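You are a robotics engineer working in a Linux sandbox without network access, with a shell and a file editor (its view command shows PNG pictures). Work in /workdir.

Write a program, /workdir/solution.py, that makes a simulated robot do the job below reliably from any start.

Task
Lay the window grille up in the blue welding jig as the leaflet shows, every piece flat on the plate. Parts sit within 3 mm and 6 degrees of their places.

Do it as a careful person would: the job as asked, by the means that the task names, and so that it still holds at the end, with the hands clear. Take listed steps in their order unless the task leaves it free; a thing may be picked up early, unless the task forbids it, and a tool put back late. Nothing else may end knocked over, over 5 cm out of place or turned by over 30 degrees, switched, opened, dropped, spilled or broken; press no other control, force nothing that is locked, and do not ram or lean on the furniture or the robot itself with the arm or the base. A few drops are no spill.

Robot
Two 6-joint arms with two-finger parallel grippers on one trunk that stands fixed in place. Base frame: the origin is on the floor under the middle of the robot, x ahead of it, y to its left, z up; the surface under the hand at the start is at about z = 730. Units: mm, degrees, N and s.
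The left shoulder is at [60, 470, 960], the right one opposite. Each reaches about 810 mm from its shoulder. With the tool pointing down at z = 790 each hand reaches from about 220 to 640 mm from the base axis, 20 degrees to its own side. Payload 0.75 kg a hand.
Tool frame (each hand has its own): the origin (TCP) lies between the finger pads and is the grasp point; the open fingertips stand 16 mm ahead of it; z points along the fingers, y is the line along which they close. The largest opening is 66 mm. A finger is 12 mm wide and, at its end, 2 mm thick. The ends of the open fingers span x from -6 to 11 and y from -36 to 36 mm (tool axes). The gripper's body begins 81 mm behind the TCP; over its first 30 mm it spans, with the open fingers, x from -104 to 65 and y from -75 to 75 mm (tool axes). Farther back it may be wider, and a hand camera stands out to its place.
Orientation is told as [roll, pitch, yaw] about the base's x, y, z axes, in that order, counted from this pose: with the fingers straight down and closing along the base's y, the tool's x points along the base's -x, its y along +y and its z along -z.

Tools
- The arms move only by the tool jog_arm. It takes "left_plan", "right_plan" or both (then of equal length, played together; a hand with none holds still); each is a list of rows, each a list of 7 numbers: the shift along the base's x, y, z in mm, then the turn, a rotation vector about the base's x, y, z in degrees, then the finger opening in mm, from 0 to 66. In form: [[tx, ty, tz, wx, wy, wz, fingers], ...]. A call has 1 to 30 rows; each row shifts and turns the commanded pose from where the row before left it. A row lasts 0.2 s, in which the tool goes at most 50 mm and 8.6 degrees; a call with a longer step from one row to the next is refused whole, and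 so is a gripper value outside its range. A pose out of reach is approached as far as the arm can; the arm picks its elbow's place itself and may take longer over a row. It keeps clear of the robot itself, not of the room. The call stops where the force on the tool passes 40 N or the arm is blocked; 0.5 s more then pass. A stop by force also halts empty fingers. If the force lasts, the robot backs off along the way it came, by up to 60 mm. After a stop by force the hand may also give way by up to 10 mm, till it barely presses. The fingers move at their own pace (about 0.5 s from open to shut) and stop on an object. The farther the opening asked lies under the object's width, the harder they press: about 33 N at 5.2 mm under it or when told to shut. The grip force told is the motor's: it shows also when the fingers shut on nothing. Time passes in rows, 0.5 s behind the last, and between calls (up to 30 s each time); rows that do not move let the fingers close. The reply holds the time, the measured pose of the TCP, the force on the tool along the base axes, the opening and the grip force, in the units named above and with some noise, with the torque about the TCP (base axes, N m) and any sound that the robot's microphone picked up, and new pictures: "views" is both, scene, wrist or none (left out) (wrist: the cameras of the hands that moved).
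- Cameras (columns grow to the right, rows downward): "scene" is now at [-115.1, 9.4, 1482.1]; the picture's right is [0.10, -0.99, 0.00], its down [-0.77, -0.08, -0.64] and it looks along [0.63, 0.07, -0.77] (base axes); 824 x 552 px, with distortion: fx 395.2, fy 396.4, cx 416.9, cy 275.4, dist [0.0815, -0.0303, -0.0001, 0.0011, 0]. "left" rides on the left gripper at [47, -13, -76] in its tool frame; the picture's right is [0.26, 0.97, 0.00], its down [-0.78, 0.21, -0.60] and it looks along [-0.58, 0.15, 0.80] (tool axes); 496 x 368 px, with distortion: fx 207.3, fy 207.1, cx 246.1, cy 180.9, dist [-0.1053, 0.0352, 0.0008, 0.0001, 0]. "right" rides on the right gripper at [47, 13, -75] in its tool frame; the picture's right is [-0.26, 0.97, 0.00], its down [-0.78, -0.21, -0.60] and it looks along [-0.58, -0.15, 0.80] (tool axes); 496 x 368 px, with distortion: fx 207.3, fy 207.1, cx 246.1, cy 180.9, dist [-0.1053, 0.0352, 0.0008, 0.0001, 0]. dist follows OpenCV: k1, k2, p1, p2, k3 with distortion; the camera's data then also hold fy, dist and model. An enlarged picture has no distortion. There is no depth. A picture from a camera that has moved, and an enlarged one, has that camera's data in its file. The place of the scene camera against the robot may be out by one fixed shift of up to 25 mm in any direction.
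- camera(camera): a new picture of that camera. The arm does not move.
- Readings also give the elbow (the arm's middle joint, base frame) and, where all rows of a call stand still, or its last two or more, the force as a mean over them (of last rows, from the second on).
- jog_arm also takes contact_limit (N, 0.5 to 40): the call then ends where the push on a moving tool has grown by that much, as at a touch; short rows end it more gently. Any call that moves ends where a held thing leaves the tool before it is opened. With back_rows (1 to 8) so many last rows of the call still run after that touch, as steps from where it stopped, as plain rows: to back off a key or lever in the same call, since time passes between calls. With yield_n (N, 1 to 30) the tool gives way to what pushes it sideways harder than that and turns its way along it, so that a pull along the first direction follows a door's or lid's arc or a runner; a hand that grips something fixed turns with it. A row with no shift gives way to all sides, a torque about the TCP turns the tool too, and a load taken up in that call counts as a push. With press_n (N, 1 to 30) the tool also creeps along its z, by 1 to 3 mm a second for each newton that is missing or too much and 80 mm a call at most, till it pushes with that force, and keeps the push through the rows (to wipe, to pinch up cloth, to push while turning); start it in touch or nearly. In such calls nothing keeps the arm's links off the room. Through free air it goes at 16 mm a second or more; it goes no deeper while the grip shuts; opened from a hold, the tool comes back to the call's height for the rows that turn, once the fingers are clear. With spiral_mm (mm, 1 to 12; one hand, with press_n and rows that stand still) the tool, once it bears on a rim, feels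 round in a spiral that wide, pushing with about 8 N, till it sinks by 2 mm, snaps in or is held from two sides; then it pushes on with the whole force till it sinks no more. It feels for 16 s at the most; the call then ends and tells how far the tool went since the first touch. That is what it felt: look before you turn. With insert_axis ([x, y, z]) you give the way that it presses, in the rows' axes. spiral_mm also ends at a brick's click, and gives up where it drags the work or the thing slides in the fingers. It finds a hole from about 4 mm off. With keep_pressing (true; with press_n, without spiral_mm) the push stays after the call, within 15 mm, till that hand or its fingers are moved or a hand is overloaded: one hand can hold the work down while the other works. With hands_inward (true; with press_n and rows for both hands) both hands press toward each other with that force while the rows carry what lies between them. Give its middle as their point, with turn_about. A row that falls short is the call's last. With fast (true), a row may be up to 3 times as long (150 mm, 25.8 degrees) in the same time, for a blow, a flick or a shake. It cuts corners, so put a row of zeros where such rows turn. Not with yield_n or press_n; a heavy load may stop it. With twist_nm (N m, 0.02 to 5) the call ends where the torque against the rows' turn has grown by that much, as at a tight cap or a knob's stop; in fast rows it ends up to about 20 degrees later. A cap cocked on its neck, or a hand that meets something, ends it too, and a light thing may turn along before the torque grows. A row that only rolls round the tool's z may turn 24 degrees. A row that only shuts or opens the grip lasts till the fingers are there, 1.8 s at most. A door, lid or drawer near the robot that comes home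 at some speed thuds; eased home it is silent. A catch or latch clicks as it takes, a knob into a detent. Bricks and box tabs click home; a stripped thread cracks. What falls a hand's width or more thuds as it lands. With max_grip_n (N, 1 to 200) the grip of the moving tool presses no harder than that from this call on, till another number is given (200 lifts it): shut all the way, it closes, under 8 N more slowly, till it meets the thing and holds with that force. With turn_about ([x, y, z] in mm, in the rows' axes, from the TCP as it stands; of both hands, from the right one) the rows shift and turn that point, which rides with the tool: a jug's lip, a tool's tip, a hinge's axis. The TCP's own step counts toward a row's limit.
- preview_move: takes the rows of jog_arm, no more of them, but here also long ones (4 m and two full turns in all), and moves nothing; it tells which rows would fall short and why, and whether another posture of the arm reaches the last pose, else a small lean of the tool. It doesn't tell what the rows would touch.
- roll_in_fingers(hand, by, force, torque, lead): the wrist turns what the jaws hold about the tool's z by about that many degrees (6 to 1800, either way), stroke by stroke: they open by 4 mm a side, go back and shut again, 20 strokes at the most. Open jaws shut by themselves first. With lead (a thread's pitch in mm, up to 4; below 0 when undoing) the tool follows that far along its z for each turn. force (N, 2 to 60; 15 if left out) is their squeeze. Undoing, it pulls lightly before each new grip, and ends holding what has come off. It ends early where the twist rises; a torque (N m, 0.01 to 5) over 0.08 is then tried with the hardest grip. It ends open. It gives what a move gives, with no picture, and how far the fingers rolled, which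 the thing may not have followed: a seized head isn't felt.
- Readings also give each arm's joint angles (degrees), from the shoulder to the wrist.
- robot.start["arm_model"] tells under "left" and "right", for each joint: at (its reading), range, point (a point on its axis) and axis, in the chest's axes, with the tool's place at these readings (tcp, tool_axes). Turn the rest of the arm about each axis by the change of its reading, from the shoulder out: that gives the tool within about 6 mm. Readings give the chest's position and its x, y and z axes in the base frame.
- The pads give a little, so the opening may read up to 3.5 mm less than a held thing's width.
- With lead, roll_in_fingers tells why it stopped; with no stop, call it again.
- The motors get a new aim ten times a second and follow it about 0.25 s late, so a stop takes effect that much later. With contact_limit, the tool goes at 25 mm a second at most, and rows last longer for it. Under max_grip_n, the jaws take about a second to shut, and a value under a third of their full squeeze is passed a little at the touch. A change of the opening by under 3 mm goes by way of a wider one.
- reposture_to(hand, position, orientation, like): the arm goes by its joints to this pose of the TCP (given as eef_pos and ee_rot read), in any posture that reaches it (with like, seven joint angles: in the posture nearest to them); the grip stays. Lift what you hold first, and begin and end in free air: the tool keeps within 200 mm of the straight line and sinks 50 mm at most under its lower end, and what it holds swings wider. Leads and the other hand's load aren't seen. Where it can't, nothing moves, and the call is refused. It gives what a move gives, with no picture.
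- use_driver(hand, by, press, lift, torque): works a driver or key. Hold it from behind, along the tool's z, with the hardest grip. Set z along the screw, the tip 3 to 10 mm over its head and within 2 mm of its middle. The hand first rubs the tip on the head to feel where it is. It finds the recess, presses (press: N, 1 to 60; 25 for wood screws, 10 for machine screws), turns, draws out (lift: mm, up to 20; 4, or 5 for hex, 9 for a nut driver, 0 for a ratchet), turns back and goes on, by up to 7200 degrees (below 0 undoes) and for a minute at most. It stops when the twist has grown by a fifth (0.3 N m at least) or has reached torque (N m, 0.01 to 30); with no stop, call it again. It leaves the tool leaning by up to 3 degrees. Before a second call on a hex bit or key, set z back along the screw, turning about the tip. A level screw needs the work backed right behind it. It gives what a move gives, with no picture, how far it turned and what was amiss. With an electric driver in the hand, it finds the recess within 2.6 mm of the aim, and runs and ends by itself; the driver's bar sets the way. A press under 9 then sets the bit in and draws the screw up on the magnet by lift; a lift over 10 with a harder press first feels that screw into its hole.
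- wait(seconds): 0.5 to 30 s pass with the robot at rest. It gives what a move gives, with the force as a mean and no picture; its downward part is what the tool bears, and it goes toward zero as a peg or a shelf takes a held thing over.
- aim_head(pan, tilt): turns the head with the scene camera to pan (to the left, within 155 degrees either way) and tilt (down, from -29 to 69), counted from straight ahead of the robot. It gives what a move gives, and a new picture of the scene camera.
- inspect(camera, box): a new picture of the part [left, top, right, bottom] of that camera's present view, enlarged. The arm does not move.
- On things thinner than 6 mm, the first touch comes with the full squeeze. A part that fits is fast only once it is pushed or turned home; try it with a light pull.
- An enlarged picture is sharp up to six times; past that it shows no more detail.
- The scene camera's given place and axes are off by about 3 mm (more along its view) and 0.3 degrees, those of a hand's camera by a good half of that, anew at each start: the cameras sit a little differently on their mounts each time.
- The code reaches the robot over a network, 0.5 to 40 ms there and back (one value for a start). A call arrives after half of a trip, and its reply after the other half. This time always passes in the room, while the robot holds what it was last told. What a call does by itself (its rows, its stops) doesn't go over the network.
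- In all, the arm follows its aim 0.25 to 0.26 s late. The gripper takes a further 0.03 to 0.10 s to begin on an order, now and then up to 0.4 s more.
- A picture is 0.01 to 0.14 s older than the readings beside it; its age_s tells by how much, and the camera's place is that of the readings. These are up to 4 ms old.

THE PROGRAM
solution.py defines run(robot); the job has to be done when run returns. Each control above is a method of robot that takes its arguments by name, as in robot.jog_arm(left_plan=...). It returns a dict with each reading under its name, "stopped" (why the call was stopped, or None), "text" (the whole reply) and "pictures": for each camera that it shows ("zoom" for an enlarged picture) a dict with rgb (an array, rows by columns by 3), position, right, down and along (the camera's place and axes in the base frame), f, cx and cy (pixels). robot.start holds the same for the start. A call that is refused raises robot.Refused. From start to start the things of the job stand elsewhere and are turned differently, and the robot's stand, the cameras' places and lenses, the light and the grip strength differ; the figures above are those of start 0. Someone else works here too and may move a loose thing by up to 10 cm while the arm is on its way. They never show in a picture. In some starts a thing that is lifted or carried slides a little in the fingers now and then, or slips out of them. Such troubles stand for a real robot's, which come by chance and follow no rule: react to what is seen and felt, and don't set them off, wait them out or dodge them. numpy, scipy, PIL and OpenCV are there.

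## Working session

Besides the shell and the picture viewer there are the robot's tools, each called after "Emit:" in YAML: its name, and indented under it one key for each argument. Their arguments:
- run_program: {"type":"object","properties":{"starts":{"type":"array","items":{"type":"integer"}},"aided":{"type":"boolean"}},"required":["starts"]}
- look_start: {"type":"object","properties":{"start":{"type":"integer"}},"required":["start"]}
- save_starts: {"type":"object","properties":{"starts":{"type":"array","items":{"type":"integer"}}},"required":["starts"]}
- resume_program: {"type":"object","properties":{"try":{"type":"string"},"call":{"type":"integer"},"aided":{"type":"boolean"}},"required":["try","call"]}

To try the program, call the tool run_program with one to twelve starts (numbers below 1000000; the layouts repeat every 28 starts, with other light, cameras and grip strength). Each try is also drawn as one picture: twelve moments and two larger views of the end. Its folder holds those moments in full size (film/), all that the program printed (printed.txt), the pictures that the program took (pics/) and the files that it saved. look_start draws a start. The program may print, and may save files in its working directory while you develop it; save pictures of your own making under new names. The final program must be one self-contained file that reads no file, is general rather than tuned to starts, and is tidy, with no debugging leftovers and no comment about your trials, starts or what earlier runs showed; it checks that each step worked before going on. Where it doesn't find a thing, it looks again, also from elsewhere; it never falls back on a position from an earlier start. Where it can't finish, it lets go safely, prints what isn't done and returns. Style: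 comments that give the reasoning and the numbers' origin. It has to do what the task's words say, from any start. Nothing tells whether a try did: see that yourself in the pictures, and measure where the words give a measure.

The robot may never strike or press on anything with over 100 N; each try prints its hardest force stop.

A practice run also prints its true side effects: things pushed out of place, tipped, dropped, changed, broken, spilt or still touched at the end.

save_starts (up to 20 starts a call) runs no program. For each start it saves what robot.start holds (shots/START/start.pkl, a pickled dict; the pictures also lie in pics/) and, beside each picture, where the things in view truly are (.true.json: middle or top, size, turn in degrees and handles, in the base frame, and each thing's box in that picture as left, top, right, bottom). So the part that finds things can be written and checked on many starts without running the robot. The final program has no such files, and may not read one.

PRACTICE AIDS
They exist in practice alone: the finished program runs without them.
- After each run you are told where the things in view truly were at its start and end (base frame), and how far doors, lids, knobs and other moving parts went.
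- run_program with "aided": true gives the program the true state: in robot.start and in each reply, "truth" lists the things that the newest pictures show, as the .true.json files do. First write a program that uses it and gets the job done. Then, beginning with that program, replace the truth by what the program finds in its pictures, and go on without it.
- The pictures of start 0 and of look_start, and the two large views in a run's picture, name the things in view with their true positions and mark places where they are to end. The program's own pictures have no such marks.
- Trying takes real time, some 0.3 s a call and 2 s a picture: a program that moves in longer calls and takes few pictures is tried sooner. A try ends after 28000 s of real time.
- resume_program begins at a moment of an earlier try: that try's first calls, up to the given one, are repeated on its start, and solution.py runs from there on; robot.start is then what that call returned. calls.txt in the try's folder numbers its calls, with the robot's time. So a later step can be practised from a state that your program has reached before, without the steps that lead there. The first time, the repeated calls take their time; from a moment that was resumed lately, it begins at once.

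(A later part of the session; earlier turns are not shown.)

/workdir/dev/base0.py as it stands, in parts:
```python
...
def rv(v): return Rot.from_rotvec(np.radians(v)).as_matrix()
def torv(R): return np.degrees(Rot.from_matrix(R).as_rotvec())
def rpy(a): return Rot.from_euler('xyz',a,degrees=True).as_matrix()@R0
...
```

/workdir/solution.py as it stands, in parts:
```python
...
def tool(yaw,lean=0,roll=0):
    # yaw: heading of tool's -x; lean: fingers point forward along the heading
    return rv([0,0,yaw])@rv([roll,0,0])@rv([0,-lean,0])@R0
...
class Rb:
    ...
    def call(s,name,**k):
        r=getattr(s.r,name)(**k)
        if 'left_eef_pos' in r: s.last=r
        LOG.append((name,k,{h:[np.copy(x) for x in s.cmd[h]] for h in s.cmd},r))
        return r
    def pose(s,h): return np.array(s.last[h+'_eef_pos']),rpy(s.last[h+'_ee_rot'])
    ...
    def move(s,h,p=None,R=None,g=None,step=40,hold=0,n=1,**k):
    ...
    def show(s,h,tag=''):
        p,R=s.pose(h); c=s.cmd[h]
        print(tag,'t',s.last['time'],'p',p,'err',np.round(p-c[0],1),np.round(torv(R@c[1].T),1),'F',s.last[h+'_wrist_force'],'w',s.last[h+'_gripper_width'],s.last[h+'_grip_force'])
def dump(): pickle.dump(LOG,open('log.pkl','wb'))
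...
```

```bash
cd /workdir; head -46 runs/005_start2/printed.txt | cut -c1-150; ls runs/005_start2/pics | grep png | tr '\n' ' '
cat > dev/mont.py <<'EOF'
import sys,cv2,numpy as np
def mont(ims,cols,out,w=None):
    ims=[cv2.imread(i) if isinstance(i,str) else i for i in ims]
    w=w or ims[0].shape[1]; h=max(int(round(i.shape[0]*w/i.shape[1])) for i in ims)
    rows=(len(ims)+cols-1)//cols
    M=np.zeros((rows*h,cols*w,3),np.uint8)
    for k,i in enumerate(ims):
        hh=int(round(i.shape[0]*w/i.shape[1]))
        M[k//cols*h:k//cols*h+hh,k%cols*w:k%cols*w+w]=cv2.resize(i,(w,hh),interpolation=cv2.INTER_AREA)
    cv2.imwrite(out,M)
if __name__=='__main__':
    mont(sys.argv[4:],int(sys.argv[2]),sys.argv[1],int(sys.argv[3]))
EOF
python3 dev/mont.py /tmp/m.png 3 496 $(ls runs/005_start2/pics/*left.png | tail -8)
```

```text
 t 2.6 p [ 298.9 -519.8 1053.7] err [-1.1  0.2  3.7] [ 0.9 -0.1  0. ] F [3.6, -0.6, 2.6] w 66.1 0.0
pose t 4.3 p [465.  123.7 857.9] err [-5.   3.7 -2.1] [ 0.1  0.9 -0.3] F [-9.6, 7.1, 0.4] w 66.1 0.1
1.88 times; it has an f, cx and cy of its own (369, 496, 3) 388.7
pose t 5.5 p [515.2  80.7 857.4] err [-4.8  0.7 -2.6] [-0.1  1.  -0.5] F [3.5, -4.4, 1.1] w 66.1 0.1
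1.88 times; it has an f, cx and cy of its own (369, 496, 3) 388.7
pose t 6.7 p [557.5  44.9 848.3] err [-2.5  4.9 -1.7] [ 0.   1.  -0.6] F [-10.7, 9.4, 2.0] w 66.1 0.0
1.88 times; it has an f, cx and cy of its own (369, 496, 3) 388.7
pose t 8.7 p [495.  101.  798.8] err [-5.   1.  -1.2] [-0.2  2.  -0.2] F [-11.2, 6.3, 2.5] w 66.1 0.0
1.88 times; it has an f, cx and cy of its own (369, 496, 3) 388.7
pose t 11.7 p [468.5  66.5 798.8] err [-1.5  6.5 -1.2] [ 0.1  0.2 -0.6] F [-7.1, 9.2, 1.0] w 66.1 0.2
1.88 times; it has an f, cx and cy of its own (369, 496, 3) 388.7
pose t 13.6 p [448.1 150.6 900.1] err [-1.9  0.6  0.1] [-0.4  0.3  0.4] F [-11.8, 9.2, -0.9] w 66.1 0.2
1.88 times; it has an f, cx and cy of its own (369, 496, 3) 388.7
15.814929485321045
base t 15.0 p [478.4 106.6 816.6] err [ -1.6   6.6 -13.4] [ 0.6  2.  -0.2] F [10.5, -7.9, -4.0] w 66.1 0.1
wait t 16.5 p [478.8 106.3 816.8] err [ -1.2   6.3 -13.2] [ 0.5  1.7 -0.2] F [9.8, -7.5, -3.7] w 66.1 0.0
ax0 1 t 17.2 p [478.5 106.4 816.9] err [ -2.5   6.4 -13.1] [ 0.6  1.7 -0.2] F [2.4, -1.5, -3.4] w 66.1 0.0
ax0 1 t 17.9 p [478.5 106.4 817. ] err [ -3.5   6.4 -13. ] [ 0.6  1.7 -0.2] F [6.8, -5.7, -3.1] w 66.1 0.1
ax0 1 t 18.7 p [478.8 106.4 817.5] err [ -4.2   6.4 -12.5] [ 0.6  1.7 -0.2] F [3.3, -1.9, -2.4] w 66.1 0.1
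ax0 1 t 19.4 p [479.7 105.4 819.3] err [ -4.3   5.4 -10.7] [ 0.4  1.6 -0.2] F [-3.3, 3.3, -1.7] w 66.1 0.1
ax0 1 t 20.1 p [479.9 105.2 819.5] err [ -5.1   5.2 -10.5] [ 0.4  1.6 -0.2] F [-3.7, 3.5, -2.1] w 66.1 0.1
ax0 1 t 20.8 p [481.  104.4 821.4] err [-5.   4.4 -8.6] [ 0.3  1.4 -0.2] F [-5.1, 4.1, -0.9] w 66.1 0.1
ax0 1 t 21.5 p [481.6 103.8 822.8] err [-5.4  3.8 -7.2] [ 0.3  1.4 -0.2] F [-5.4, 3.7, -1.1] w 66.1 0.1
ax0 -1 t 22.3 p [481.7 103.7 822.9] err [-4.3  3.7 -7.1] [ 0.3  1.4 -0.2] F [-5.1, 3.9, -1.6] w 66.1 0.1
ax0 -1 t 23.0 p [481.8 103.7 823. ] err [-3.2  3.7 -7. ] [ 0.3  1.4 -0.2] F [0.8, -1.3, -1.7] w 66.1 0.0
ax0 -1 t 23.7 p [481.9 103.6 822.9] err [-2.1  3.6 -7.1] [ 0.3  1.4 -0.2] F [7.2, -6.7, -2.0] w 66.1 0.0
ax0 -1 t 24.4 p [481.8 103.6 822.9] err [-1.2  3.6 -7.1] [ 0.3  1.4 -0.2] F [7.5, -6.6, -1.1] w 66.1 0.1
ax0 -1 t 25.1 p [481.2 104.3 821.9] err [-0.8  4.3 -8.1] [ 0.3  1.4 -0.2] F [8.0, -6.6, -1.7] w 66.1 0.1
ax0 -1 t 25.9 p [479.9 104.7 820.3] err [-1.1  4.7 -9.7] [ 0.4  1.5 -0.1] F [9.2, -6.8, -2.4] w 66.1 0.1
ax0 -1 t 26.6 p [479.1 105.4 819.3] err [ -0.9   5.4 -10.7] [ 0.4  1.6 -0.1] F [9.7, -7.8, -2.6] w 66.1 0.0
ax1 1 t 27.3 p [477.5 106.7 818.4] err [ -2.5   5.7 -11.6] [ 0.5  1.7 -0.1] F [10.4, -8.1, -3.4] w 66.1 0.2
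ax1 1 t 28.0 p [477.2 107.  817.9] err [ -2.8   5.  -12.1] [ 0.5  1.7 -0.1] F [10.1, -8.3, -3.5] w 66.1 0.0
ax1 1 t 28.7 p [477.2 107.  818. ] err [ -2.8   4.  -12. ] [ 0.5  1.7 -0.1] F [8.3, -6.6, -4.0] w 66.1 0.1
ax1 1 t 29.5 p [476.9 107.2 817.6] err [ -3.1   3.2 -12.4] [ 0.5  1.7 -0.2] F [9.6, -9.1, -3.7] w 66.1 0.1
ax1 1 t 30.2 p [476.6 107.4 818.1] err [ -3.4   2.4 -11.9] [ 0.5  1.7 -0.4] F [9.1, -8.5, -3.3] w 66.1 0.0
ax1 1 t 30.9 p [476.2 108.2 817.7] err [ -3.8   2.2 -12.3] [ 0.5  1.7 -0.4] F [8.8, -9.2, -3.4] w 66.1 0.0
ax1 1 t 31.6 p [474.9 109.1 818. ] err [ -5.1   2.1 -12. ] [ 0.5  1.7 -0.5] F [9.3, -8.7, -5.0] w 66.1 0.1
ax1 -1 t 32.3 p [475.  109.2 818.1] err [ -5.    3.2 -11.9] [ 0.5  1.7 -0.5] F [4.6, -5.8, -4.0] w 66.1 0.0
ax1 -1 t 33.1 p [475.  109.2 818.2] err [ -5.    4.2 -11.8] [ 0.5  1.7 -0.5] F [6.4, -5.2, -4.6] w 66.1 0.1
ax1 -1 t 33.8 p [474.7 109.5 818.3] err [ -5.3   5.5 -11.7] [ 0.6  1.7 -0.5] F [1.3, -1.2, -3.4] w 66.1 0.1
ax1 -1 t 34.5 p [474.5 109.6 818.6] err [ -5.5   6.6 -11.4] [ 0.6  1.8 -0.4] F [-1.1, 1.0, -4.0] w 66.1 0.0
ax1 -1 t 35.2 p [475.3 108.7 819.9] err [ -4.7   6.7 -10.1] [ 0.5  1.7 -0.3] F [-1.9, 3.6, -3.2] w 66.1 0.0
ax1 -1 t 35.9 p [475.8 108.  820.7] err [-4.2  7.  -9.3] [ 0.5  1.7 -0.2] F [-2.4, 4.2, -2.0] w 66.1 0.0
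ax1 -1 t 36.7 p [476.6 107.4 822. ] err [-3.4  7.4 -8. ] [ 0.4  1.5 -0.2] F [-3.7, 3.7, -1.7] w 66.1 0.1
ax2 1 t 37.4 p [476.9 106.8 823.3] err [-3.1  6.8 -7.7] [ 0.4  1.5 -0.1] F [-4.5, 3.7, -2.5] w 66.1 0.0
ax2 1 t 38.1 p [476.7 106.7 823.4] err [-3.3  6.7 -8.6] [ 0.4  1.5 -0.1] F [0.2, -0.6, -3.0] w 66.1 0.0
000_left.png 000_right.png 000_scene.png 002_left.png 003_zoom.png 004_zoom.png 005_left.png 007_zoom.png 008_zoom.png 009_left.png 010_zoom.png 011_zoom.png 012_left.png 013_zoom.png 014_zoom.png 015_left.png 017_zoom.png 018_zoom.png 019_left.png 020_zoom.png 021_zoom.png 072_left.png 074_left.png 
```

View /tmp/m.png

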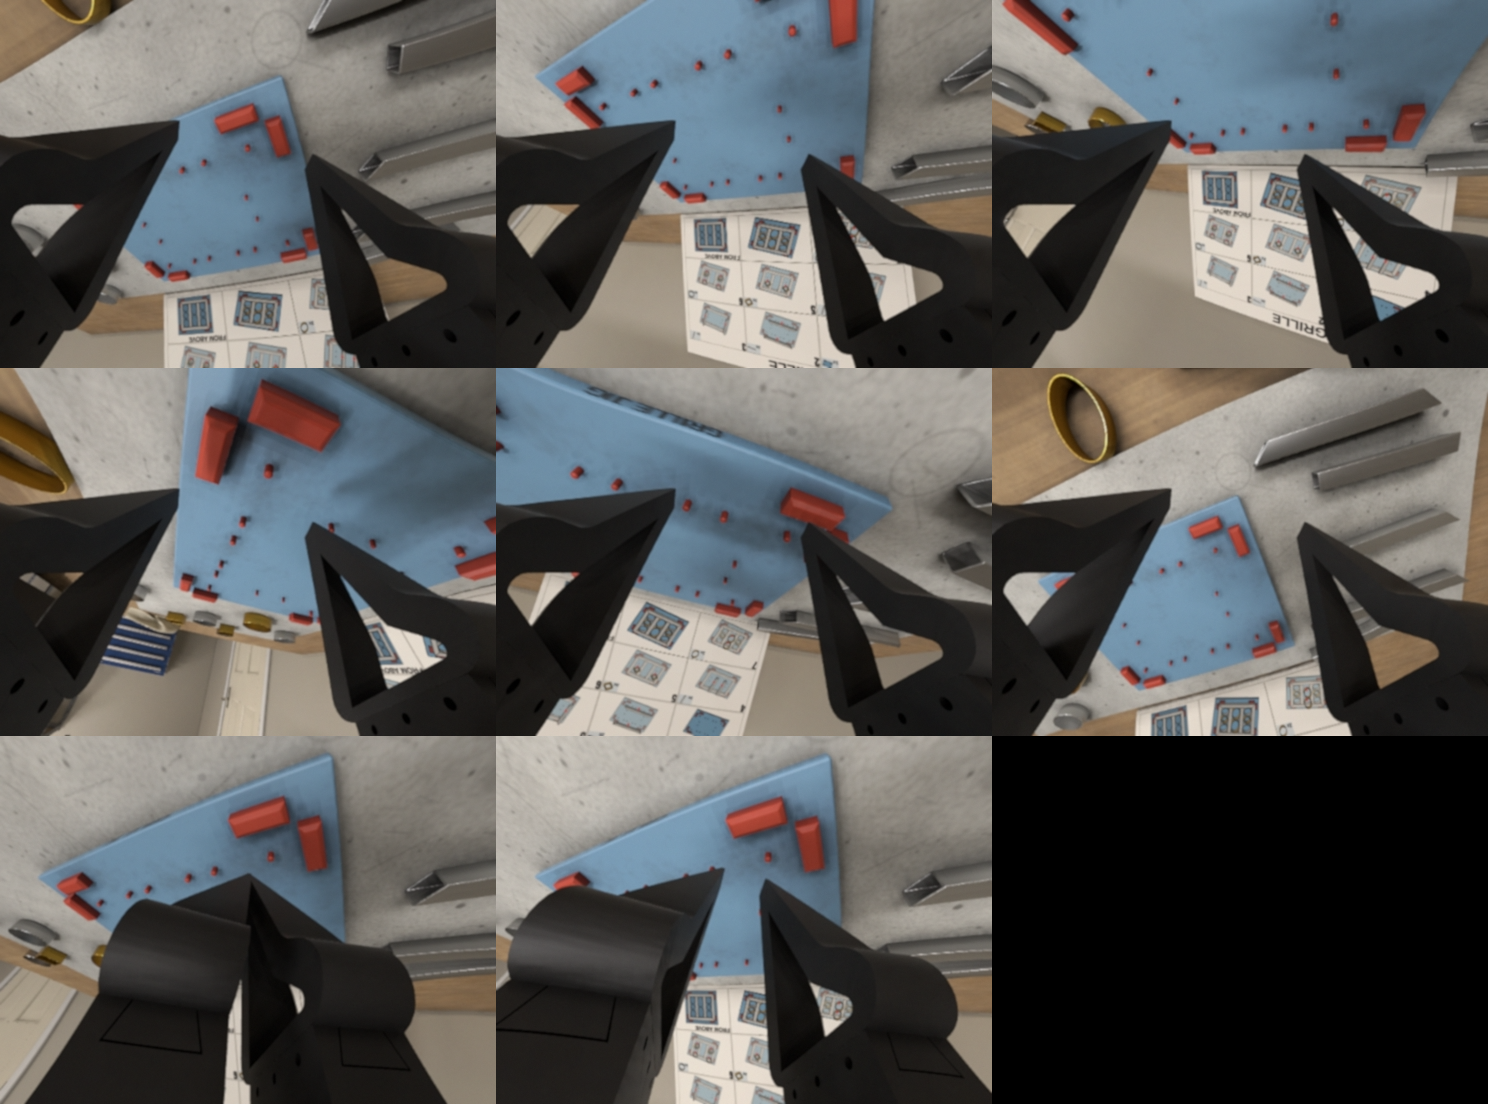

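```bash
cd /workdir; python3 dev/mont.py /tmp/m.png 2 744 runs/005_start2/pics/013_zoom.png runs/005_start2/pics/014_zoom.png runs/005_start2/pics/017_zoom.png runs/005_start2/pics/018_zoom.png; cat runs/005_start2/pics/013_zoom.json; echo; cat runs/005_start2/pics/014_zoom.json; ls runs/005_start2; python3 - <<'EOF'
import pickle,sys,numpy as np
L=pickle.load(open('/workdir/runs/005_start2/log.pkl','rb'))
for n,k,c,r in L[1:5]:
    print(n,[x for x in r.keys()], {c:{a:b for a,b in p.items() if a in('f','cx','cy','age_s','fy')} for c,p in r.get('pictures',{}).items()})
EOF
```

```text
{"position": [483.3, 171.8, 854.1], "right": [0.9639, 0.2353, -0.1248], "down": [0.2337, -0.5219, 0.8204], "along": [0.1279, -0.8199, -0.5581], "f": 191.2, "cx": 246.1, "cy": 181.4, "age_s": 0.033}
{"position": [483.3, 171.8, 854.1], "right": [0.964, 0.235, -0.1249], "down": [0.2336, -0.5224, 0.8201], "along": [0.1274, -0.8197, -0.5585], "f": 388.7, "cx": 243.9, "cy": 243.7, "age_s": 0.02}calls.txt
film
film.png
log.pkl
pics
printed.txt
solution.py
jog_arm ['stopped', 'text', 'time', 'left_eef_pos', 'left_ee_rot', 'left_wrist_force', 'left_wrist_torque', 'left_gripper_width', 'left_grip_force', 'left_joint angles', 'left_elbow', 'right_eef_pos', 'right_ee_rot', 'right_wrist_force', 'right_wrist_torque', 'right_gripper_width', 'right_grip_force', 'right_joint angles', 'right_elbow', "left joints allow a turn about the tool's z of", 'chest position', 'chest axes', 'head pan, tilt', 'pictures'] {'left': {'f': 207.3, 'cx': 246.1, 'cy': 180.9, 'fy': 207.1, 'age_s': 0.027}}
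inspect ['stopped', 'text', '0.92 times; it has an f, cx and cy of its own', 'pictures'] {'zoom': {'f': 191.2, 'cx': 246.1, 'cy': 181.4, 'age_s': 0.014}}
inspect ['stopped', 'text', '1.88 times; it has an f, cx and cy of its own', 'pictures'] {'zoom': {'f': 388.7, 'cx': 243.9, 'cy': 243.7, 'age_s': 0.034}}
jog_arm ['stopped', 'text', 'time', 'left_eef_pos', 'left_ee_rot', 'left_wrist_force', 'left_wrist_torque', 'left_gripper_width', 'left_grip_force', 'left_joint angles', 'left_elbow', 'right_eef_pos', 'right_ee_rot', 'right_wrist_force', 'right_wrist_torque', 'right_gripper_width', 'right_grip_force', 'right_joint angles', 'right_elbow', "left joints allow a turn about the tool's z of", 'chest position', 'chest axes', 'head pan, tilt', 'pictures'] {'left': {'f': 207.3, 'cx': 246.1, 'cy': 180.9, 'fy': 207.1, 'age_s': 0.036}}
```

View /tmp/m.png

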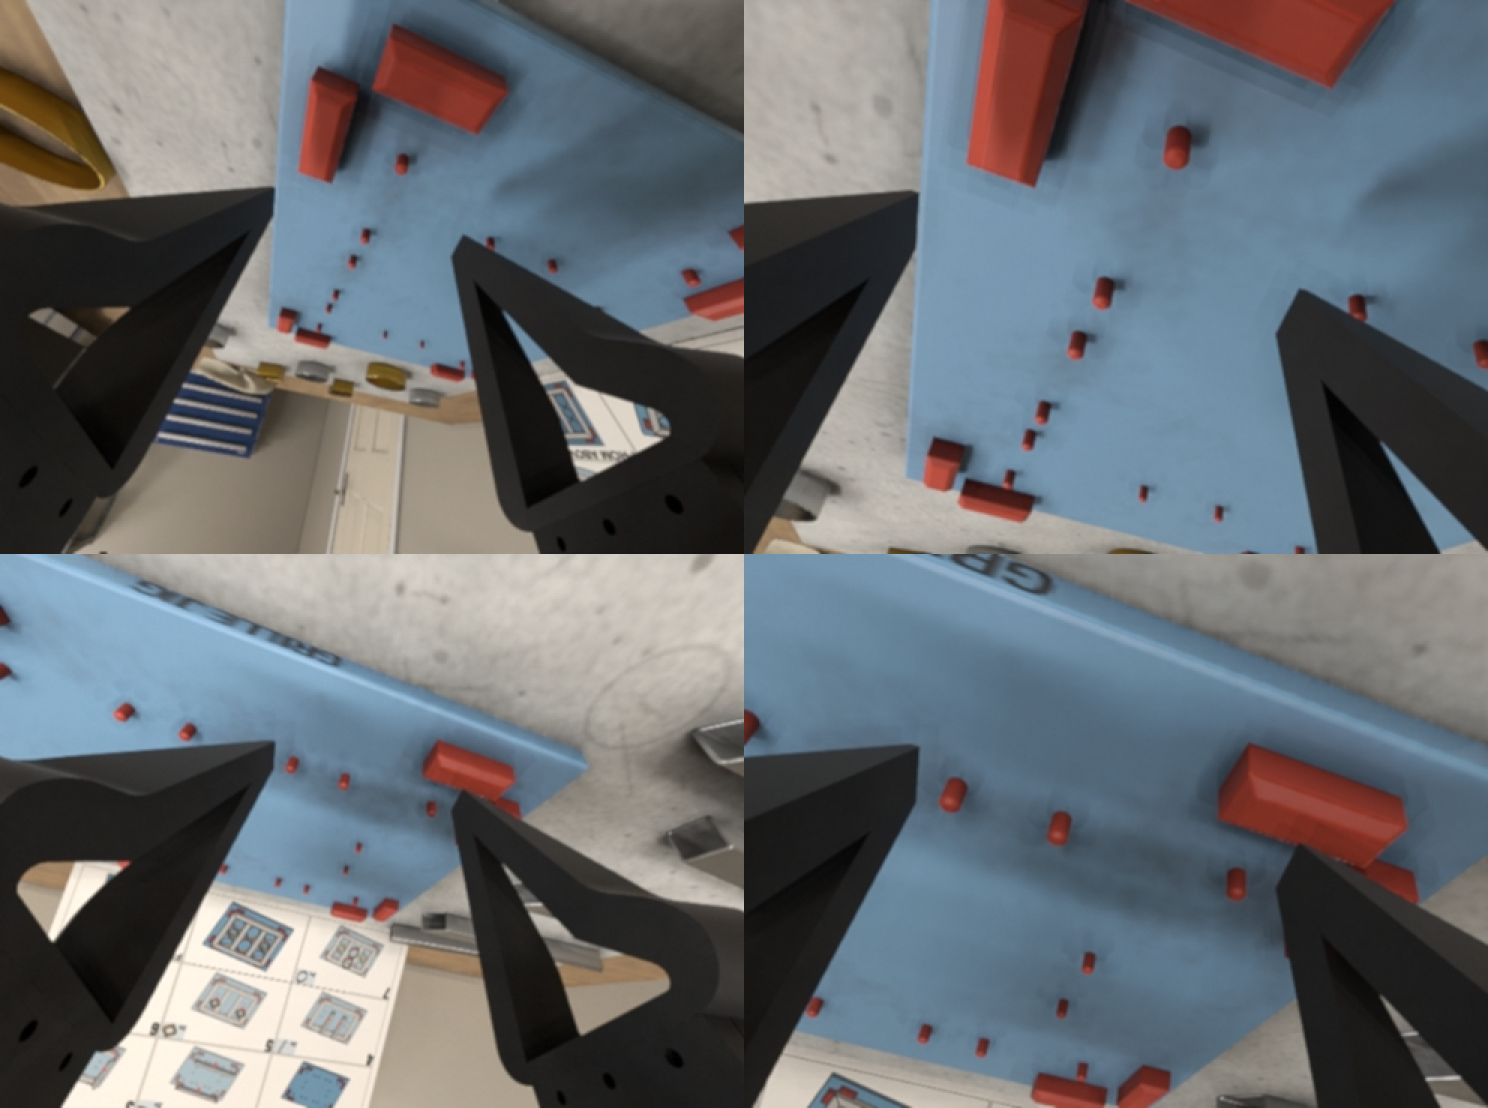

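```bash
cd /workdir/dev && cat > vis0.py <<'EOF'
import numpy as np, cv2, json, pickle
from scipy.spatial.transform import Rotation as Rot
from scipy.optimize import least_squares
from scipy.ndimage import map_coordinates
from base0 import *
def loadpic(path):
    d=json.load(open(path+'.json')); d['rgb']=cv2.imread(path+'.png')[:,:,::-1].copy(); return d
def camT(p):
    R=np.array([p['right'],p['down'],p['along']],float).T
    u,_,vt=np.linalg.svd(R); T=np.eye(4); T[:3,:3]=u@vt; T[:3,3]=p['position']; return T
def proj(p,Xc):
    x=Xc[...,0]/Xc[...,2]; y=Xc[...,1]/Xc[...,2]
    if p.get('dist') is not None:
        k1,k2,p1,p2,k3=p['dist']; r2=x*x+y*y; s=1+r2*(k1+r2*(k2+r2*k3))
        x,y=x*s+2*p1*x*y+p2*(r2+2*x*x),y*s+p1*(r2+2*y*y)+2*p2*x*y
    return np.stack([p['f']*x+p['cx'],p.get('fy',p['f'])*y+p['cy']],-1)
def ap(T,X): return X@T[:3,:3].T+T[:3,3]
inv=np.linalg.inv
def se3(v):
    T=np.eye(4); T[:3,:3]=rv(v[3:]); T[:3,3]=v[:3]; return T
def vec(T): return np.r_[T[:3,3],torv(T[:3,:3])]
def redness(rgb):
    f=rgb.astype(np.float32)+4
    return (f[...,0]-np.maximum(f[...,1],f[...,2]))/f.sum(-1)
def blobs(p):
    m=(redness(p['rgb'])>0.17).astype(np.uint8)
    n,l,st,c=cv2.connectedComponentsWithStats(m)
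    return [(c[i],st[i]) for i in range(1,n) if st[i,4]>=3]
EOF
python3 - <<'EOF'
from vis0 import *
p=loadpic('../runs/004_start0/pics/008_zoom'); T=camT(p)
def back(u,v,z):
    d=T[:3,:3]@np.array([(u-p['cx'])/p['f'],(v-p['cy'])/p['f'],1]); return T[:3,3]+d*(z-T[2,3])/d[2]
for uv in [(172,92),(703,90),(757,458),(120,460),(757,472),(120,474)]: print(back(*uv,752))
for c,st in blobs(p): print(np.round(back(*c,756 if st[4]<500 else 759),1),st)
EOF
```

```text
[716.31241591 147.34478983 752.        ]
[ 717.88622077 -149.07017402  752.        ]
[ 463.79811052 -148.68128798  752.        ]
[462.74112309 146.35826809 752.        ]
[ 455.8303261  -147.72327537  752.        ]
[454.78743726 145.41736975 752.        ]
[ 698.2 -100.5  759. ] [ 586   90   68   30 2007]
[697.1  99.6 759. ] [ 220   92   69   29 1954]
[ 668.3 -130.2  759. ] [ 663  113   32   59 1608]
[666.9 129.2 759. ] [ 179  115   33   59 1627]
[668.4  23.6 756. ] [388 139   9  15 114]
[668.5 -24.5 756. ] [478 139   8  15 111]
[668.7 -50.9 756. ] [527 139   9  15 113]
[668.8 -99.1 756. ] [616 139   9  15 115]
[667.8  98.2 756. ] [249 140  10  15 116]
[668.2  50.  756. ] [339 140   9  14 111]
[609.6 -75.2 756. ] [579 219   7  13  77]
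[609.  74. 756.] [289 220   8  13  82]
[571.7 -75.3 756. ] [583 273   7  14  84]
[571.1  73.9 756. ] [285 274   8  14  85]
[ 510.1 -130.6  759. ] [ 691  335   38   72 2208]
[509.2 128.9 759. ] [ 148  337   37   71 2211]
[512.6  97.9 756. ] [227 363  11  17 148]
[512.8  49.7 756. ] [328 363  10  16 143]
[512.9  23.3 756. ] [383 363  10  16 142]
[513.1 -24.9 756. ] [483 362  10  17 140]
[513.2 -51.3 756. ] [539 362   9  17 137]
[513.4 -99.5 756. ] [639 362  10  16 141]
[ 503.5 -175.9  756. ] [804 384   3   4   4]
[479.9  99.2 759. ] [ 183  403   81   36 2784]
[ 480.7 -100.9  759. ] [ 612  402   81   36 2856]
[ 4.133e+02 -6.000e-01  7.560e+02] [430 539  18  10  69]
```

```bash
cd /workdir/dev && cat > caljig.py <<'EOF'
from vis0 import *
names='p1 p2 p3 py qx qy pr ph qr qh ax ay bx by bl bw bh bc t'.split()
G0=dict(p1=23.6,p2=49.6,p3=96.7,py=76.2,qx=73.1,qy=18.5,pr=2.5,ph=8,qr=2,qh=8,ax=98.2,ay=106.5,bx=127.2,by=77.3,bl=38,bw=15,bh=14,bc=4,t=10)
ang=np.linspace(0,2*np.pi,24,endpoint=False)
def pin(x,y,r,h):
    P=[np.c_[x+r*np.cos(ang),y+r*np.sin(ang),0*ang]]
    for e in np.radians([0,15,30,45,60,75]): P.append(np.c_[x+r*np.cos(e)*np.cos(ang),y+r*np.cos(e)*np.sin(ang),0*ang+h-r+r*np.sin(e)])
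    return np.vstack(P+[[x,y,h]])
def block(x,y,lx,ly,h,c):
    return np.array([[x+sx*(lx/2-k),y+sy*(ly/2-k),z] for k,z in((0,0),(0,h-c),(c,h)) for sx in(1,-1) for sy in(1,-1)])
def solids(g):
    S=[]
    for sx in(1,-1):
        for sy in(1,-1):
            for k in('p1','p2','p3'): S.append(pin(sx*g[k],sy*g['py'],g['pr'],g['ph']))
            S.append(pin(sx*g['qx'],sy*g['qy'],g['qr'],g['qh']))
            S.append(block(sx*g['ax'],sy*g['ay'],g['bl'],g['bw'],g['bh'],g['bc']))
            S.append(block(sx*g['bx'],sy*g['by'],g['bw'],g['bl'],g['bh'],g['bc']))
    S.append(np.array([[sx*145,sy*125,z] for sx in(1,-1) for sy in(1,-1) for z in(0,-g['t'])],float))
    return S
def measure(p,T,S,rng):
    # T jig->cam
    f=p['rgb'].astype(np.float32); H,W=f.shape[:2]
    rb=f[...,0]-f[...,2]; lum=f.mean(-1)
    out=[];off=0
    for si,V in enumerate(S):
        Xc=ap(T,V)
        if Xc[:,2].min()>15 and (np.hypot(Xc[:,0],Xc[:,1])/Xc[:,2]).max()<(1.7 if p.get('dist') is not None else 50):
            hull=cv2.convexHull((Xc[:,:2]/Xc[:,2:]*1000).astype(np.float32),returnPoints=False)[:,0]
            cen=proj(p,Xc.mean(0))
            for a,b in zip(hull,np.roll(hull,-1)):
                ua,ub=proj(p,Xc[a]),proj(p,Xc[b]); L=np.linalg.norm(ub-ua)
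                n=int(min(L/3,100)+np.random.rand())
                for t in (np.arange(n)+.5)/max(n,1):
                    X=Xc[a]*(1-t)+Xc[b]*t; u=proj(p,X); d=proj(p,X+(Xc[b]-Xc[a])*1e-3)-u; d/=np.linalg.norm(d); nn=np.array([d[1],-d[0]])
                    if nn@(u-cen)<0: nn=-nn
                    if not(8<u[0]<W-8 and 8<u[1]<H-8): continue
                    s=np.arange(-rng,rng+.01,.25); q=u+s[:,None]*nn
                    pr=map_coordinates(rb,q.T[::-1],order=1); lm=map_coordinates(lum,q.T[::-1],order=1)
                    if si==len(S)-1:
                        pr=-pr
                        if not(pr.max()>35 and pr[-1]<0 and pr[-1]>-40 and lm[-1]>70): continue
                        hi=pr[:6].mean()
                        if hi<30: continue
                    else:
                        if not(pr.max()>45 and pr[-1]<-20): continue
                        hi=pr.max()
                    mid=(hi+pr[-1])/2; k=np.where((pr[:-1]>=mid)&(pr[1:]<mid))[0]
                    if len(k)!=1: continue
                    k=k[0]; e=s[k]+.25*(pr[k]-mid)/(pr[k]-pr[k+1])
                    out.append((off+a,off+b,t,*(u+e*nn),*nn))
        off+=len(V)
    return np.array(out)
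def pinpts(g):
    return np.array([[sx*x,sy*y,z] for sx in(1,-1) for sy in(1,-1) for x,y,z in[(g['p1'],g['py'],4),(g['p2'],g['py'],4),(g['p3'],g['py'],4),(g['qx'],g['qy'],4),(g['ax'],g['ay'],7),(g['bx'],g['by'],7)]])
def initpose(p,Tw):
    P=pinpts(G0); B=np.array([c for c,st in blobs(p) if st[0]>0 and st[1]>0 and st[0]+st[2]<p['rgb'].shape[1] and st[1]+st[3]<p['rgb'].shape[0]])
    T0=inv(camT(p))@Tw; best=None; rs=np.random.RandomState(0)
    for tr in range(150):
        T=se3(rs.randn(6)*[6,6,6,2.5,2.5,2.5])@T0
        for sg in(12,8,5,3,2):
            Xc=ap(T,P); u=proj(p,Xc); ok=(Xc[:,2]>20)&(np.hypot(Xc[:,0],Xc[:,1])<1.6*Xc[:,2]); u[~ok]=1e4
            D=np.linalg.norm(u[:,None]-B[None],axis=2); i=D.argmin(0); d=D.min(0); w=np.exp(-d**2/(4*sg*sg))
            J=np.stack([(proj(p,ap(se3(e*1e-2),Xc[i]))-proj(p,Xc[i]))/1e-2 for e in np.eye(6)],-1)*w[:,None,None]
            r=(B-u[i])*w[:,None]; J=J.reshape(-1,6)
            T=se3(np.linalg.solve(J.T@J+np.eye(6)*.05,J.T@r.ravel()))@T
        sc=np.exp(-d**2/8).sum()
        if best is None or sc>best[0]: best=(sc,T)
    print('init',round(best[0],1),len(B))
    return best[1]
if __name__=='__main__':
    Tw=se3([578,10,752,0,0,-90])
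    pics=[loadpic('../runs/004_start0/pics/008_zoom')]+[loadpic('../runs/005_start2/pics/%03d_zoom'%i) for i in(3,4,7,8,10,11,13,14,17,18,20,21)]
    Ts=[initpose(p,Tw) for p in pics]
    g=dict(G0)
    for it in range(4):
        S=solids(g); M=[measure(p,T,S,5 if it<2 else 4) for p,T in zip(pics,Ts)]
        def res(x,split=False):
            V=np.vstack(solids(dict(zip(names,x)))); R=[]
            for k,(p,T,m) in enumerate(zip(pics,Ts,M)):
                X=V[m[:,0].astype(int)]*(1-m[:,2:3])+V[m[:,1].astype(int)]*m[:,2:3]
                u=proj(p,ap(se3(x[len(names)+6*k:len(names)+6*k+6])@T,X))
                R.append(((u-m[:,3:5])*m[:,5:7]).sum(1))
            return R if split else np.concatenate(R)
        x=np.r_[[g[n] for n in names],np.zeros(6*len(pics))]
        s=least_squares(res,x,loss='soft_l1',f_scale=.3,max_nfev=12)
        print([round(float(np.median(abs(r))),2) for r in res(s.x,True)],[len(m) for m in M])
        g=dict(zip(names,s.x)); Ts=[se3(s.x[len(names)+6*k:len(names)+6*k+6])@T for k,T in enumerate(Ts)]
        print({k:round(float(v),2) for k,v in g.items()})
    for p,T in zip(pics,Ts):
        Tc=Tw@inv(T); T0=camT(p)
        print(np.round(Tc[:3,3]-T0[:3,3],1),np.round(torv(Tc[:3,:3]@T0[:3,:3].T),2))
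EOF
time python3 caljig.py
```

```text
init 19.6 25
init 9.3 11
init 8.8 10
init 10.5 13
init 12.3 24
init 10.2 13
init 8.5 21
init 8.8 13
init 8.8 10
init 9.3 11
init 8.0 11
init 5.9 11
init 6.6 7
[0.15, 0.29, 0.28, 0.42, 0.24, 0.25, 0.2, 0.18, 0.14, 0.15, 0.26, 0.41, 0.37] [1107, 216, 294, 310, 286, 141, 186, 272, 313, 251, 362, 219, 247]
{'p1': 23.58, 'p2': 49.49, 'p3': 96.75, 'py': 76.16, 'qx': 73.17, 'qy': 18.57, 'pr': 2.19, 'ph': 8.28, 'qr': 1.7, 'qh': 7.36, 'ax': 98.18, 'ay': 106.66, 'bx': 127.36, 'by': 77.56, 'bl': 35.72, 'bw': 13.61, 'bh': 13.56, 'bc': 4.39, 't': 10.97}
[0.14, 0.23, 0.23, 0.19, 0.23, 0.2, 0.13, 0.13, 0.1, 0.19, 0.24, 0.18, 0.22] [1082, 214, 296, 316, 285, 146, 160, 269, 351, 240, 370, 221, 239]
{'p1': 23.6, 'p2': 49.51, 'p3': 96.77, 'py': 76.41, 'qx': 73.1, 'qy': 18.58, 'pr': 2.21, 'ph': 8.21, 'qr': 1.75, 'qh': 7.13, 'ax': 98.2, 'ay': 107.04, 'bx': 127.38, 'by': 77.91, 'bl': 35.57, 'bw': 13.39, 'bh': 12.42, 'bc': 3.33, 't': 11.58}
[0.14, 0.23, 0.19, 0.18, 0.23, 0.18, 0.11, 0.11, 0.1, 0.14, 0.2, 0.22, 0.18] [1056, 220, 298, 310, 282, 143, 171, 262, 341, 240, 347, 244, 230]
{'p1': 23.6, 'p2': 49.51, 'p3': 96.74, 'py': 76.4, 'qx': 73.11, 'qy': 18.58, 'pr': 2.22, 'ph': 8.13, 'qr': 1.75, 'qh': 7.05, 'ax': 98.21, 'ay': 107.05, 'bx': 127.39, 'by': 77.92, 'bl': 35.59, 'bw': 13.41, 'bh': 11.35, 'bc': 2.31, 't': 11.61}
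[0.14, 0.23, 0.19, 0.17, 0.19, 0.18, 0.12, 0.11, 0.09, 0.15, 0.21, 0.23, 0.17] [1055, 220, 298, 322, 284, 150, 164, 270, 327, 227, 352, 247, 219]
{'p1': 23.6, 'p2': 49.52, 'p3': 96.75, 'py': 76.4, 'qx': 73.09, 'qy': 18.57, 'pr': 2.22, 'ph': 8.18, 'qr': 1.75, 'qh': 7.06, 'ax': 98.2, 'ay': 107.05, 'bx': 127.39, 'by': 77.92, 'bl': 35.59, 'bw': 13.4, 'bh': 11.1, 'bc': 2.04, 't': 11.61}
[ -2.4  10.6 -19.6] [ 0.12 -0.32 -0.13]
[-2.8 -0.1 -3.3] [-1.73 -0.19  4.28]
[-3.1 -0.4 -3.1] [-1.62 -0.19  4.25]
[-1.9 -0.  -2.3] [-2.58  0.5   4.06]
[-2.2 -0.6 -1.9] [-2.51  0.5   4.07]
[-0.  -0.7 -1. ] [-2.85  1.43  3.69]
[-0.7 -0.7 -1.4] [-2.99  1.21  3.82]
[-1.9  2.2 -2.4] [-1.51  0.95  4.71]
[-1.8  2.5 -2.8] [-1.6   1.19  4.65]
[-0.6 -2.3 -1.7] [-2.53  0.24  3.93]
[-0.6 -2.1 -1.9] [-2.6   0.23  3.86]
[-2.7  0.8 -3.5] [-1.18 -0.77  3.86]
[-3.7  4.3 -4.9] [-2.02 -0.91  3.76]
real	0m14.230s
user	0m17.925s
sys	0m0.160s
```

```bash
cd /workdir/dev && cat > kin0.py <<'EOF'
SH={'left':np.array([60,470,960.]),'right':np.array([60,-470,960.])}
L1,L2,L3=305.9,300.,199.8
def rx(a): c,s=np.cos(np.radians(a)),np.sin(np.radians(a)); return np.array([[1,0,0],[0,c,-s],[0,s,c]])
def ry(a): c,s=np.cos(np.radians(a)),np.sin(np.radians(a)); return np.array([[c,0,s],[0,1,0],[-s,0,c]])
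def rz(a): c,s=np.cos(np.radians(a)),np.sin(np.radians(a)); return np.array([[c,-s,0],[s,c,0],[0,0,1]])
TOOL=np.array([[0,0,1.],[0,1,0],[-1,0,0]])
def fk(h,q):
    A=rz(q[0])@ry(q[1]); p=SH[h]+A[:,2]*L1
    A=A@ry(q[2]-90); p=p+A[:,0]*L2
    A=A@rx(q[3])@ry(q[4])@rx(q[5])
    return p+A[:,0]*L3,A@TOOL
def ik(h,p,R):
    w=p-R[:,2]*L3-SH[h]; d=np.linalg.norm(w)
    c=(d*d-L1*L1-L2*L2)/(2*L1*L2)
    e=np.degrees(np.arccos(np.clip(c,-1,1)))
    q0=np.degrees(np.arctan2(w[1],w[0]))
    q1=np.degrees(np.arctan2(np.hypot(w[0],w[1]),w[2])-np.arctan2(L2*np.sin(np.radians(e)),L1+L2*np.cos(np.radians(e))))
    M=(rz(q0)@ry(q1+e-90)).T@R@TOOL.T
    return np.array([q0,q1,e,np.degrees(np.arctan2(M[1,0],-M[2,0])),np.degrees(np.arccos(M[0,0])),np.degrees(np.arctan2(M[0,1],M[0,2]))])
EOF
cat base0.py kin0.py > b1.py; python3 - <<'EOF'
from b1 import *
np.set_printoptions(suppress=True,precision=2,linewidth=160)
L=pickle.load(open('/workdir/runs/005_start2/log.pkl','rb'))
for n,k,c,r in L[1:]:
    if 'left_eef_pos' not in r: continue
    p,R=np.array(r['left_eef_pos']),rpy(r['left_ee_rot'])
    q=ik('left',p,R); qc=ik('left',c['left'][0],c['left'][1])
    pp,RR=fk('left',q); assert np.allclose(pp,p) and np.allclose(RR,R)
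    if r['time']<15: print(q,r['left_joint angles'])
    if r['time']<38 or r['time']>46:print(r['time'],qc[:3],q[:3],q-qc)
EOF
```

```text
[-40.34  53.92  52.04  -0.52  74.84   0.09] [40.4, 42.7, 0.0, 63.3, 0.5, 74.9, -0.1]
4.3 [-40.49  54.57  50.4 ] [-40.34  53.92  52.04] [ 0.14 -0.66  1.64 -0.52 -0.18  0.58]
[-40.31  54.11  54.02  -0.88  52.57   0.53] [40.3, 43.0, 0.0, 65.1, 0.9, 52.7, -0.5]
5.5 [-40.33  54.38  53.15] [-40.31  54.11  54.02] [ 0.02 -0.27  0.87 -1.02  0.11  0.93]
[-40.3   58.66  51.95  -1.19  35.2    0.8 ] [40.3, 47.5, 0.0, 63.1, 1.2, 35.3, -0.8]
6.7 [-40.84  59.28  50.72] [-40.3   58.66  51.95] [ 0.54 -0.62  1.22 -2.03  0.19  2.18]
[-34.18  59.41  56.15 -21.47  56.31  66.43] [34.1, 48.2, 0.0, 67.3, 21.4, 56.4, -66.5]
8.7 [-34.43  59.16  56.31] [-34.18  59.41  56.15] [ 0.25  0.25 -0.16 -1.24  1.68  0.5 ]
[-49.79  58.14  58.53  19.14  51.76 -59.6 ] [49.8, 46.9, 0.0, 69.7, -19.0, 51.8, 59.4]
11.7 [-50.19  59.21  56.23] [-49.79  58.14  58.53] [ 0.41 -1.06  2.3  -0.06 -1.28  0.66]
[-39.3   56.91  39.59  -0.4   98.51   0.33] [39.3, 45.7, 0.0, 50.7, 0.4, 98.6, -0.4]
13.6 [-39.43  57.45  38.59] [-39.3   56.91  39.59] [ 0.13 -0.55  1.   -0.55 -0.45 -0.25]
15.0 [-41.52  50.95  64.68] [-40.75  52.18  64.85] [ 0.77  1.24  0.17 -1.34  0.47  1.61]
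16.5 [-41.52  50.95  64.68] [-40.79  52.09  65.04] [ 0.73  1.15  0.36 -1.2   0.08  1.48]
17.2 [-41.44  51.09  64.42] [-40.8   52.08  65.01] [ 0.65  1.    0.6  -1.17  0.09  1.38]
17.9 [-41.37  51.23  64.15] [-40.8   52.07  65.01] [ 0.57  0.85  0.86 -1.14 -0.02  1.29]
18.7 [-41.3   51.37  63.89] [-40.78  52.07  64.91] [ 0.52  0.7   1.03 -1.12 -0.04  1.22]
19.4 [-41.22  51.51  63.62] [-40.8   52.04  64.62] [ 0.42  0.53  1.   -1.09 -0.04  1.11]
20.1 [-41.15  51.65  63.35] [-40.8   52.07  64.52] [ 0.35  0.42  1.17 -1.06 -0.09  1.01]
20.8 [-41.07  51.8   63.08] [-40.79  52.04  64.21] [ 0.29  0.24  1.13 -1.03 -0.08  0.94]
21.5 [-41.    51.94  62.81] [-40.79  52.07  63.86] [ 0.21  0.13  1.05 -1.    0.12  0.83]
22.3 [-41.07  51.8   63.08] [-40.8   52.08  63.8 ] [ 0.28  0.29  0.72 -1.03  0.28  0.92]
23.0 [-41.15  51.65  63.35] [-40.79  52.03  63.9 ] [ 0.36  0.38  0.54 -1.05  0.26  1.02]
23.7 [-41.22  51.51  63.62] [-40.79  52.07  63.85] [ 0.43  0.56  0.23 -1.08  0.4   1.1 ]
24.4 [-41.3   51.37  63.89] [-40.8   52.05  63.88] [ 0.5   0.69 -0.01 -1.1   0.51  1.18]
25.1 [-41.37  51.23  64.15] [-40.78  51.98  64.24] [ 0.59  0.75  0.09 -1.14  0.35  1.3 ]
25.9 [-41.44  51.09  64.42] [-40.85  52.    64.49] [ 0.59  0.92  0.08 -1.11  0.39  1.19]
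26.6 [-41.52  50.95  64.68] [-40.85  51.95  64.78] [ 0.67  1.01  0.1  -1.14  0.38  1.29]
27.3 [-41.43  50.82  64.91] [-40.86  51.71  65.42] [ 0.58  0.89  0.5  -1.12  0.19  1.18]
28.0 [-41.35  50.7   65.14] [-40.85  51.68  65.58] [ 0.5   0.98  0.44 -1.09  0.17  1.09]
28.7 [-41.26  50.58  65.37] [-40.85  51.67  65.58] [ 0.41  1.1   0.2  -1.06  0.29  0.99]
29.5 [-41.18  50.45  65.6 ] [-40.85  51.65  65.71] [ 0.33  1.19  0.11 -1.07  0.29  1.01]
30.2 [-41.09  50.33  65.83] [-40.84  51.53  65.82] [ 0.26  1.2  -0.01 -1.11  0.4   1.16]
30.9 [-41.01  50.21  66.06] [-40.8   51.42  66.12] [ 0.21  1.21  0.06 -1.09  0.32  1.11]
31.6 [-40.92  50.09  66.28] [-40.81  51.11  66.65] [ 0.12  1.02  0.37 -1.09  0.21  1.12]
32.3 [-41.01  50.21  66.06] [-40.79  51.1   66.64] [ 0.22  0.89  0.58 -1.13  0.12  1.24]
33.1 [-41.09  50.33  65.83] [-40.79  51.09  66.64] [ 0.3   0.76  0.81 -1.15  0.03  1.34]
33.8 [-41.18  50.45  65.6 ] [-40.79  51.06  66.66] [ 0.39  0.61  1.06 -1.18  0.03  1.44]
34.5 [-41.26  50.58  65.37] [-40.8   51.05  66.6 ] [ 0.46  0.47  1.23 -1.18  0.09  1.41]
35.2 [-41.35  50.7   65.14] [-40.83  51.03  66.39] [ 0.52  0.33  1.24 -1.16  0.01  1.35]
35.9 [-41.43  50.82  64.91] [-40.86  51.11  66.07] [ 0.57  0.29  1.16 -1.15  0.14  1.3 ]
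36.7 [-41.52  50.95  64.68] [-40.86  51.06  65.92] [ 0.66  0.11  1.24 -1.17  0.04  1.4 ]
37.4 [-41.52  50.86  64.64] [-40.89  51.05  65.65] [ 0.63  0.2   1.02 -1.13  0.17  1.23]
46.7 [-41.52  50.95  64.68] [-40.98  50.98  65.37] [ 0.54  0.03  0.69 -1.12  0.17  1.25]
48.3 [-41.52  50.95  64.68] [-40.98  50.99  65.36] [ 0.54  0.05  0.68 -1.09 -0.04  1.13]
49.6 [-41.52  50.95  64.68] [-40.99  51.02  65.36] [ 0.53  0.08  0.68 -1.28 -0.18  1.06]
```

```bash
cd /workdir/dev && cat > servo0.py <<'EOF'
np.set_printoptions(suppress=True,precision=2,linewidth=160)
class Servo:
    def __init__(s,b,h):
        s.b=b;s.h=h
        s.e={1:np.array([-.6,-.9,-.1,-1.,-.3,-1.]),-1:np.array([.6,1.1,1.2,1.,.4,1.])}
    def q(s): return ik(s.h,*s.b.pose(s.h))
    def step(s,p,R,verbose=True,**k):
        q=s.q(); qt=ik(s.h,p,R); d=qt-q
        hold=abs(d)<np.array([0,0,0,.4,.4,.4])
        qt[hold]=q[hold]
        for it in range(3):
            J=np.array([(fk(s.h,qt+e*.01)[0]-fk(s.h,qt)[0])/.01 for e in np.eye(6)[:3]]).T
            qt[:3]+=np.linalg.solve(J,p-fk(s.h,qt)[0])
        d=qt-q; hold[:3]=abs(d[:3])<.012
        sg=np.where(d>0,1,-1)
        e=np.where(hold,(s.e[1]+s.e[-1])/2,np.where(sg>0,s.e[1],s.e[-1]))
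        c=qt-e
        r=s.b.move(s.h,*fk(s.h,c),**k)
        q2=s.q()
        for j in range(6):
            if not hold[j]: s.e[sg[j]][j]=np.clip(q2[j]-c[j],-2.5,2.5)
        pp,RR=s.b.pose(s.h)
        if verbose: print('  d',d,'e',e,'->',q2-c,'| perr',pp-p,torv(RR@R.T))
        return np.linalg.norm(pp-p)
    def go(s,p,R,tol=.3,n=8,**k):
        p=np.array(p,float)
        for i in range(n):
            if s.step(p,R,**k)<tol: break
        return i+1
EOF
cat > e2.py <<'EOF'
def run(robot):
    b=Rb(robot); sv=Servo(b,'left')
    b.move('right',[300,-520,1050],tool(0))
    R=rv([2,0,-4])@tool(-90)
    b.move('left',[471,108,830],R,g=36)
    for p in ([471,108,800],[472,109,800],[470,108,797],[471,108,790],[472,108,776]):
        print('go',p); print(sv.go(p,R))
    b.call('camera',camera='left')
    b.move('left',g=0,hold=2,views='both'); b.show('left','grip')
    for i in range(12):
        r=b.move('left',b.cmd['left'][0]+[-4,0,0]); b.show('left','pull')
        if r['stopped'] or np.linalg.norm(r['left_wrist_force'])>30: break
    b.call('camera',camera='left')
    b.move('left',b.pose('left')[0],g=36,hold=2,views='both'); b.show('left','open')
    b.move('left',b.pose('left')[0]+[0,0,60],views='both')
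    dump()
EOF
cat b1.py servo0.py e2.py > ../solution.py
```

```text
(no output)
```

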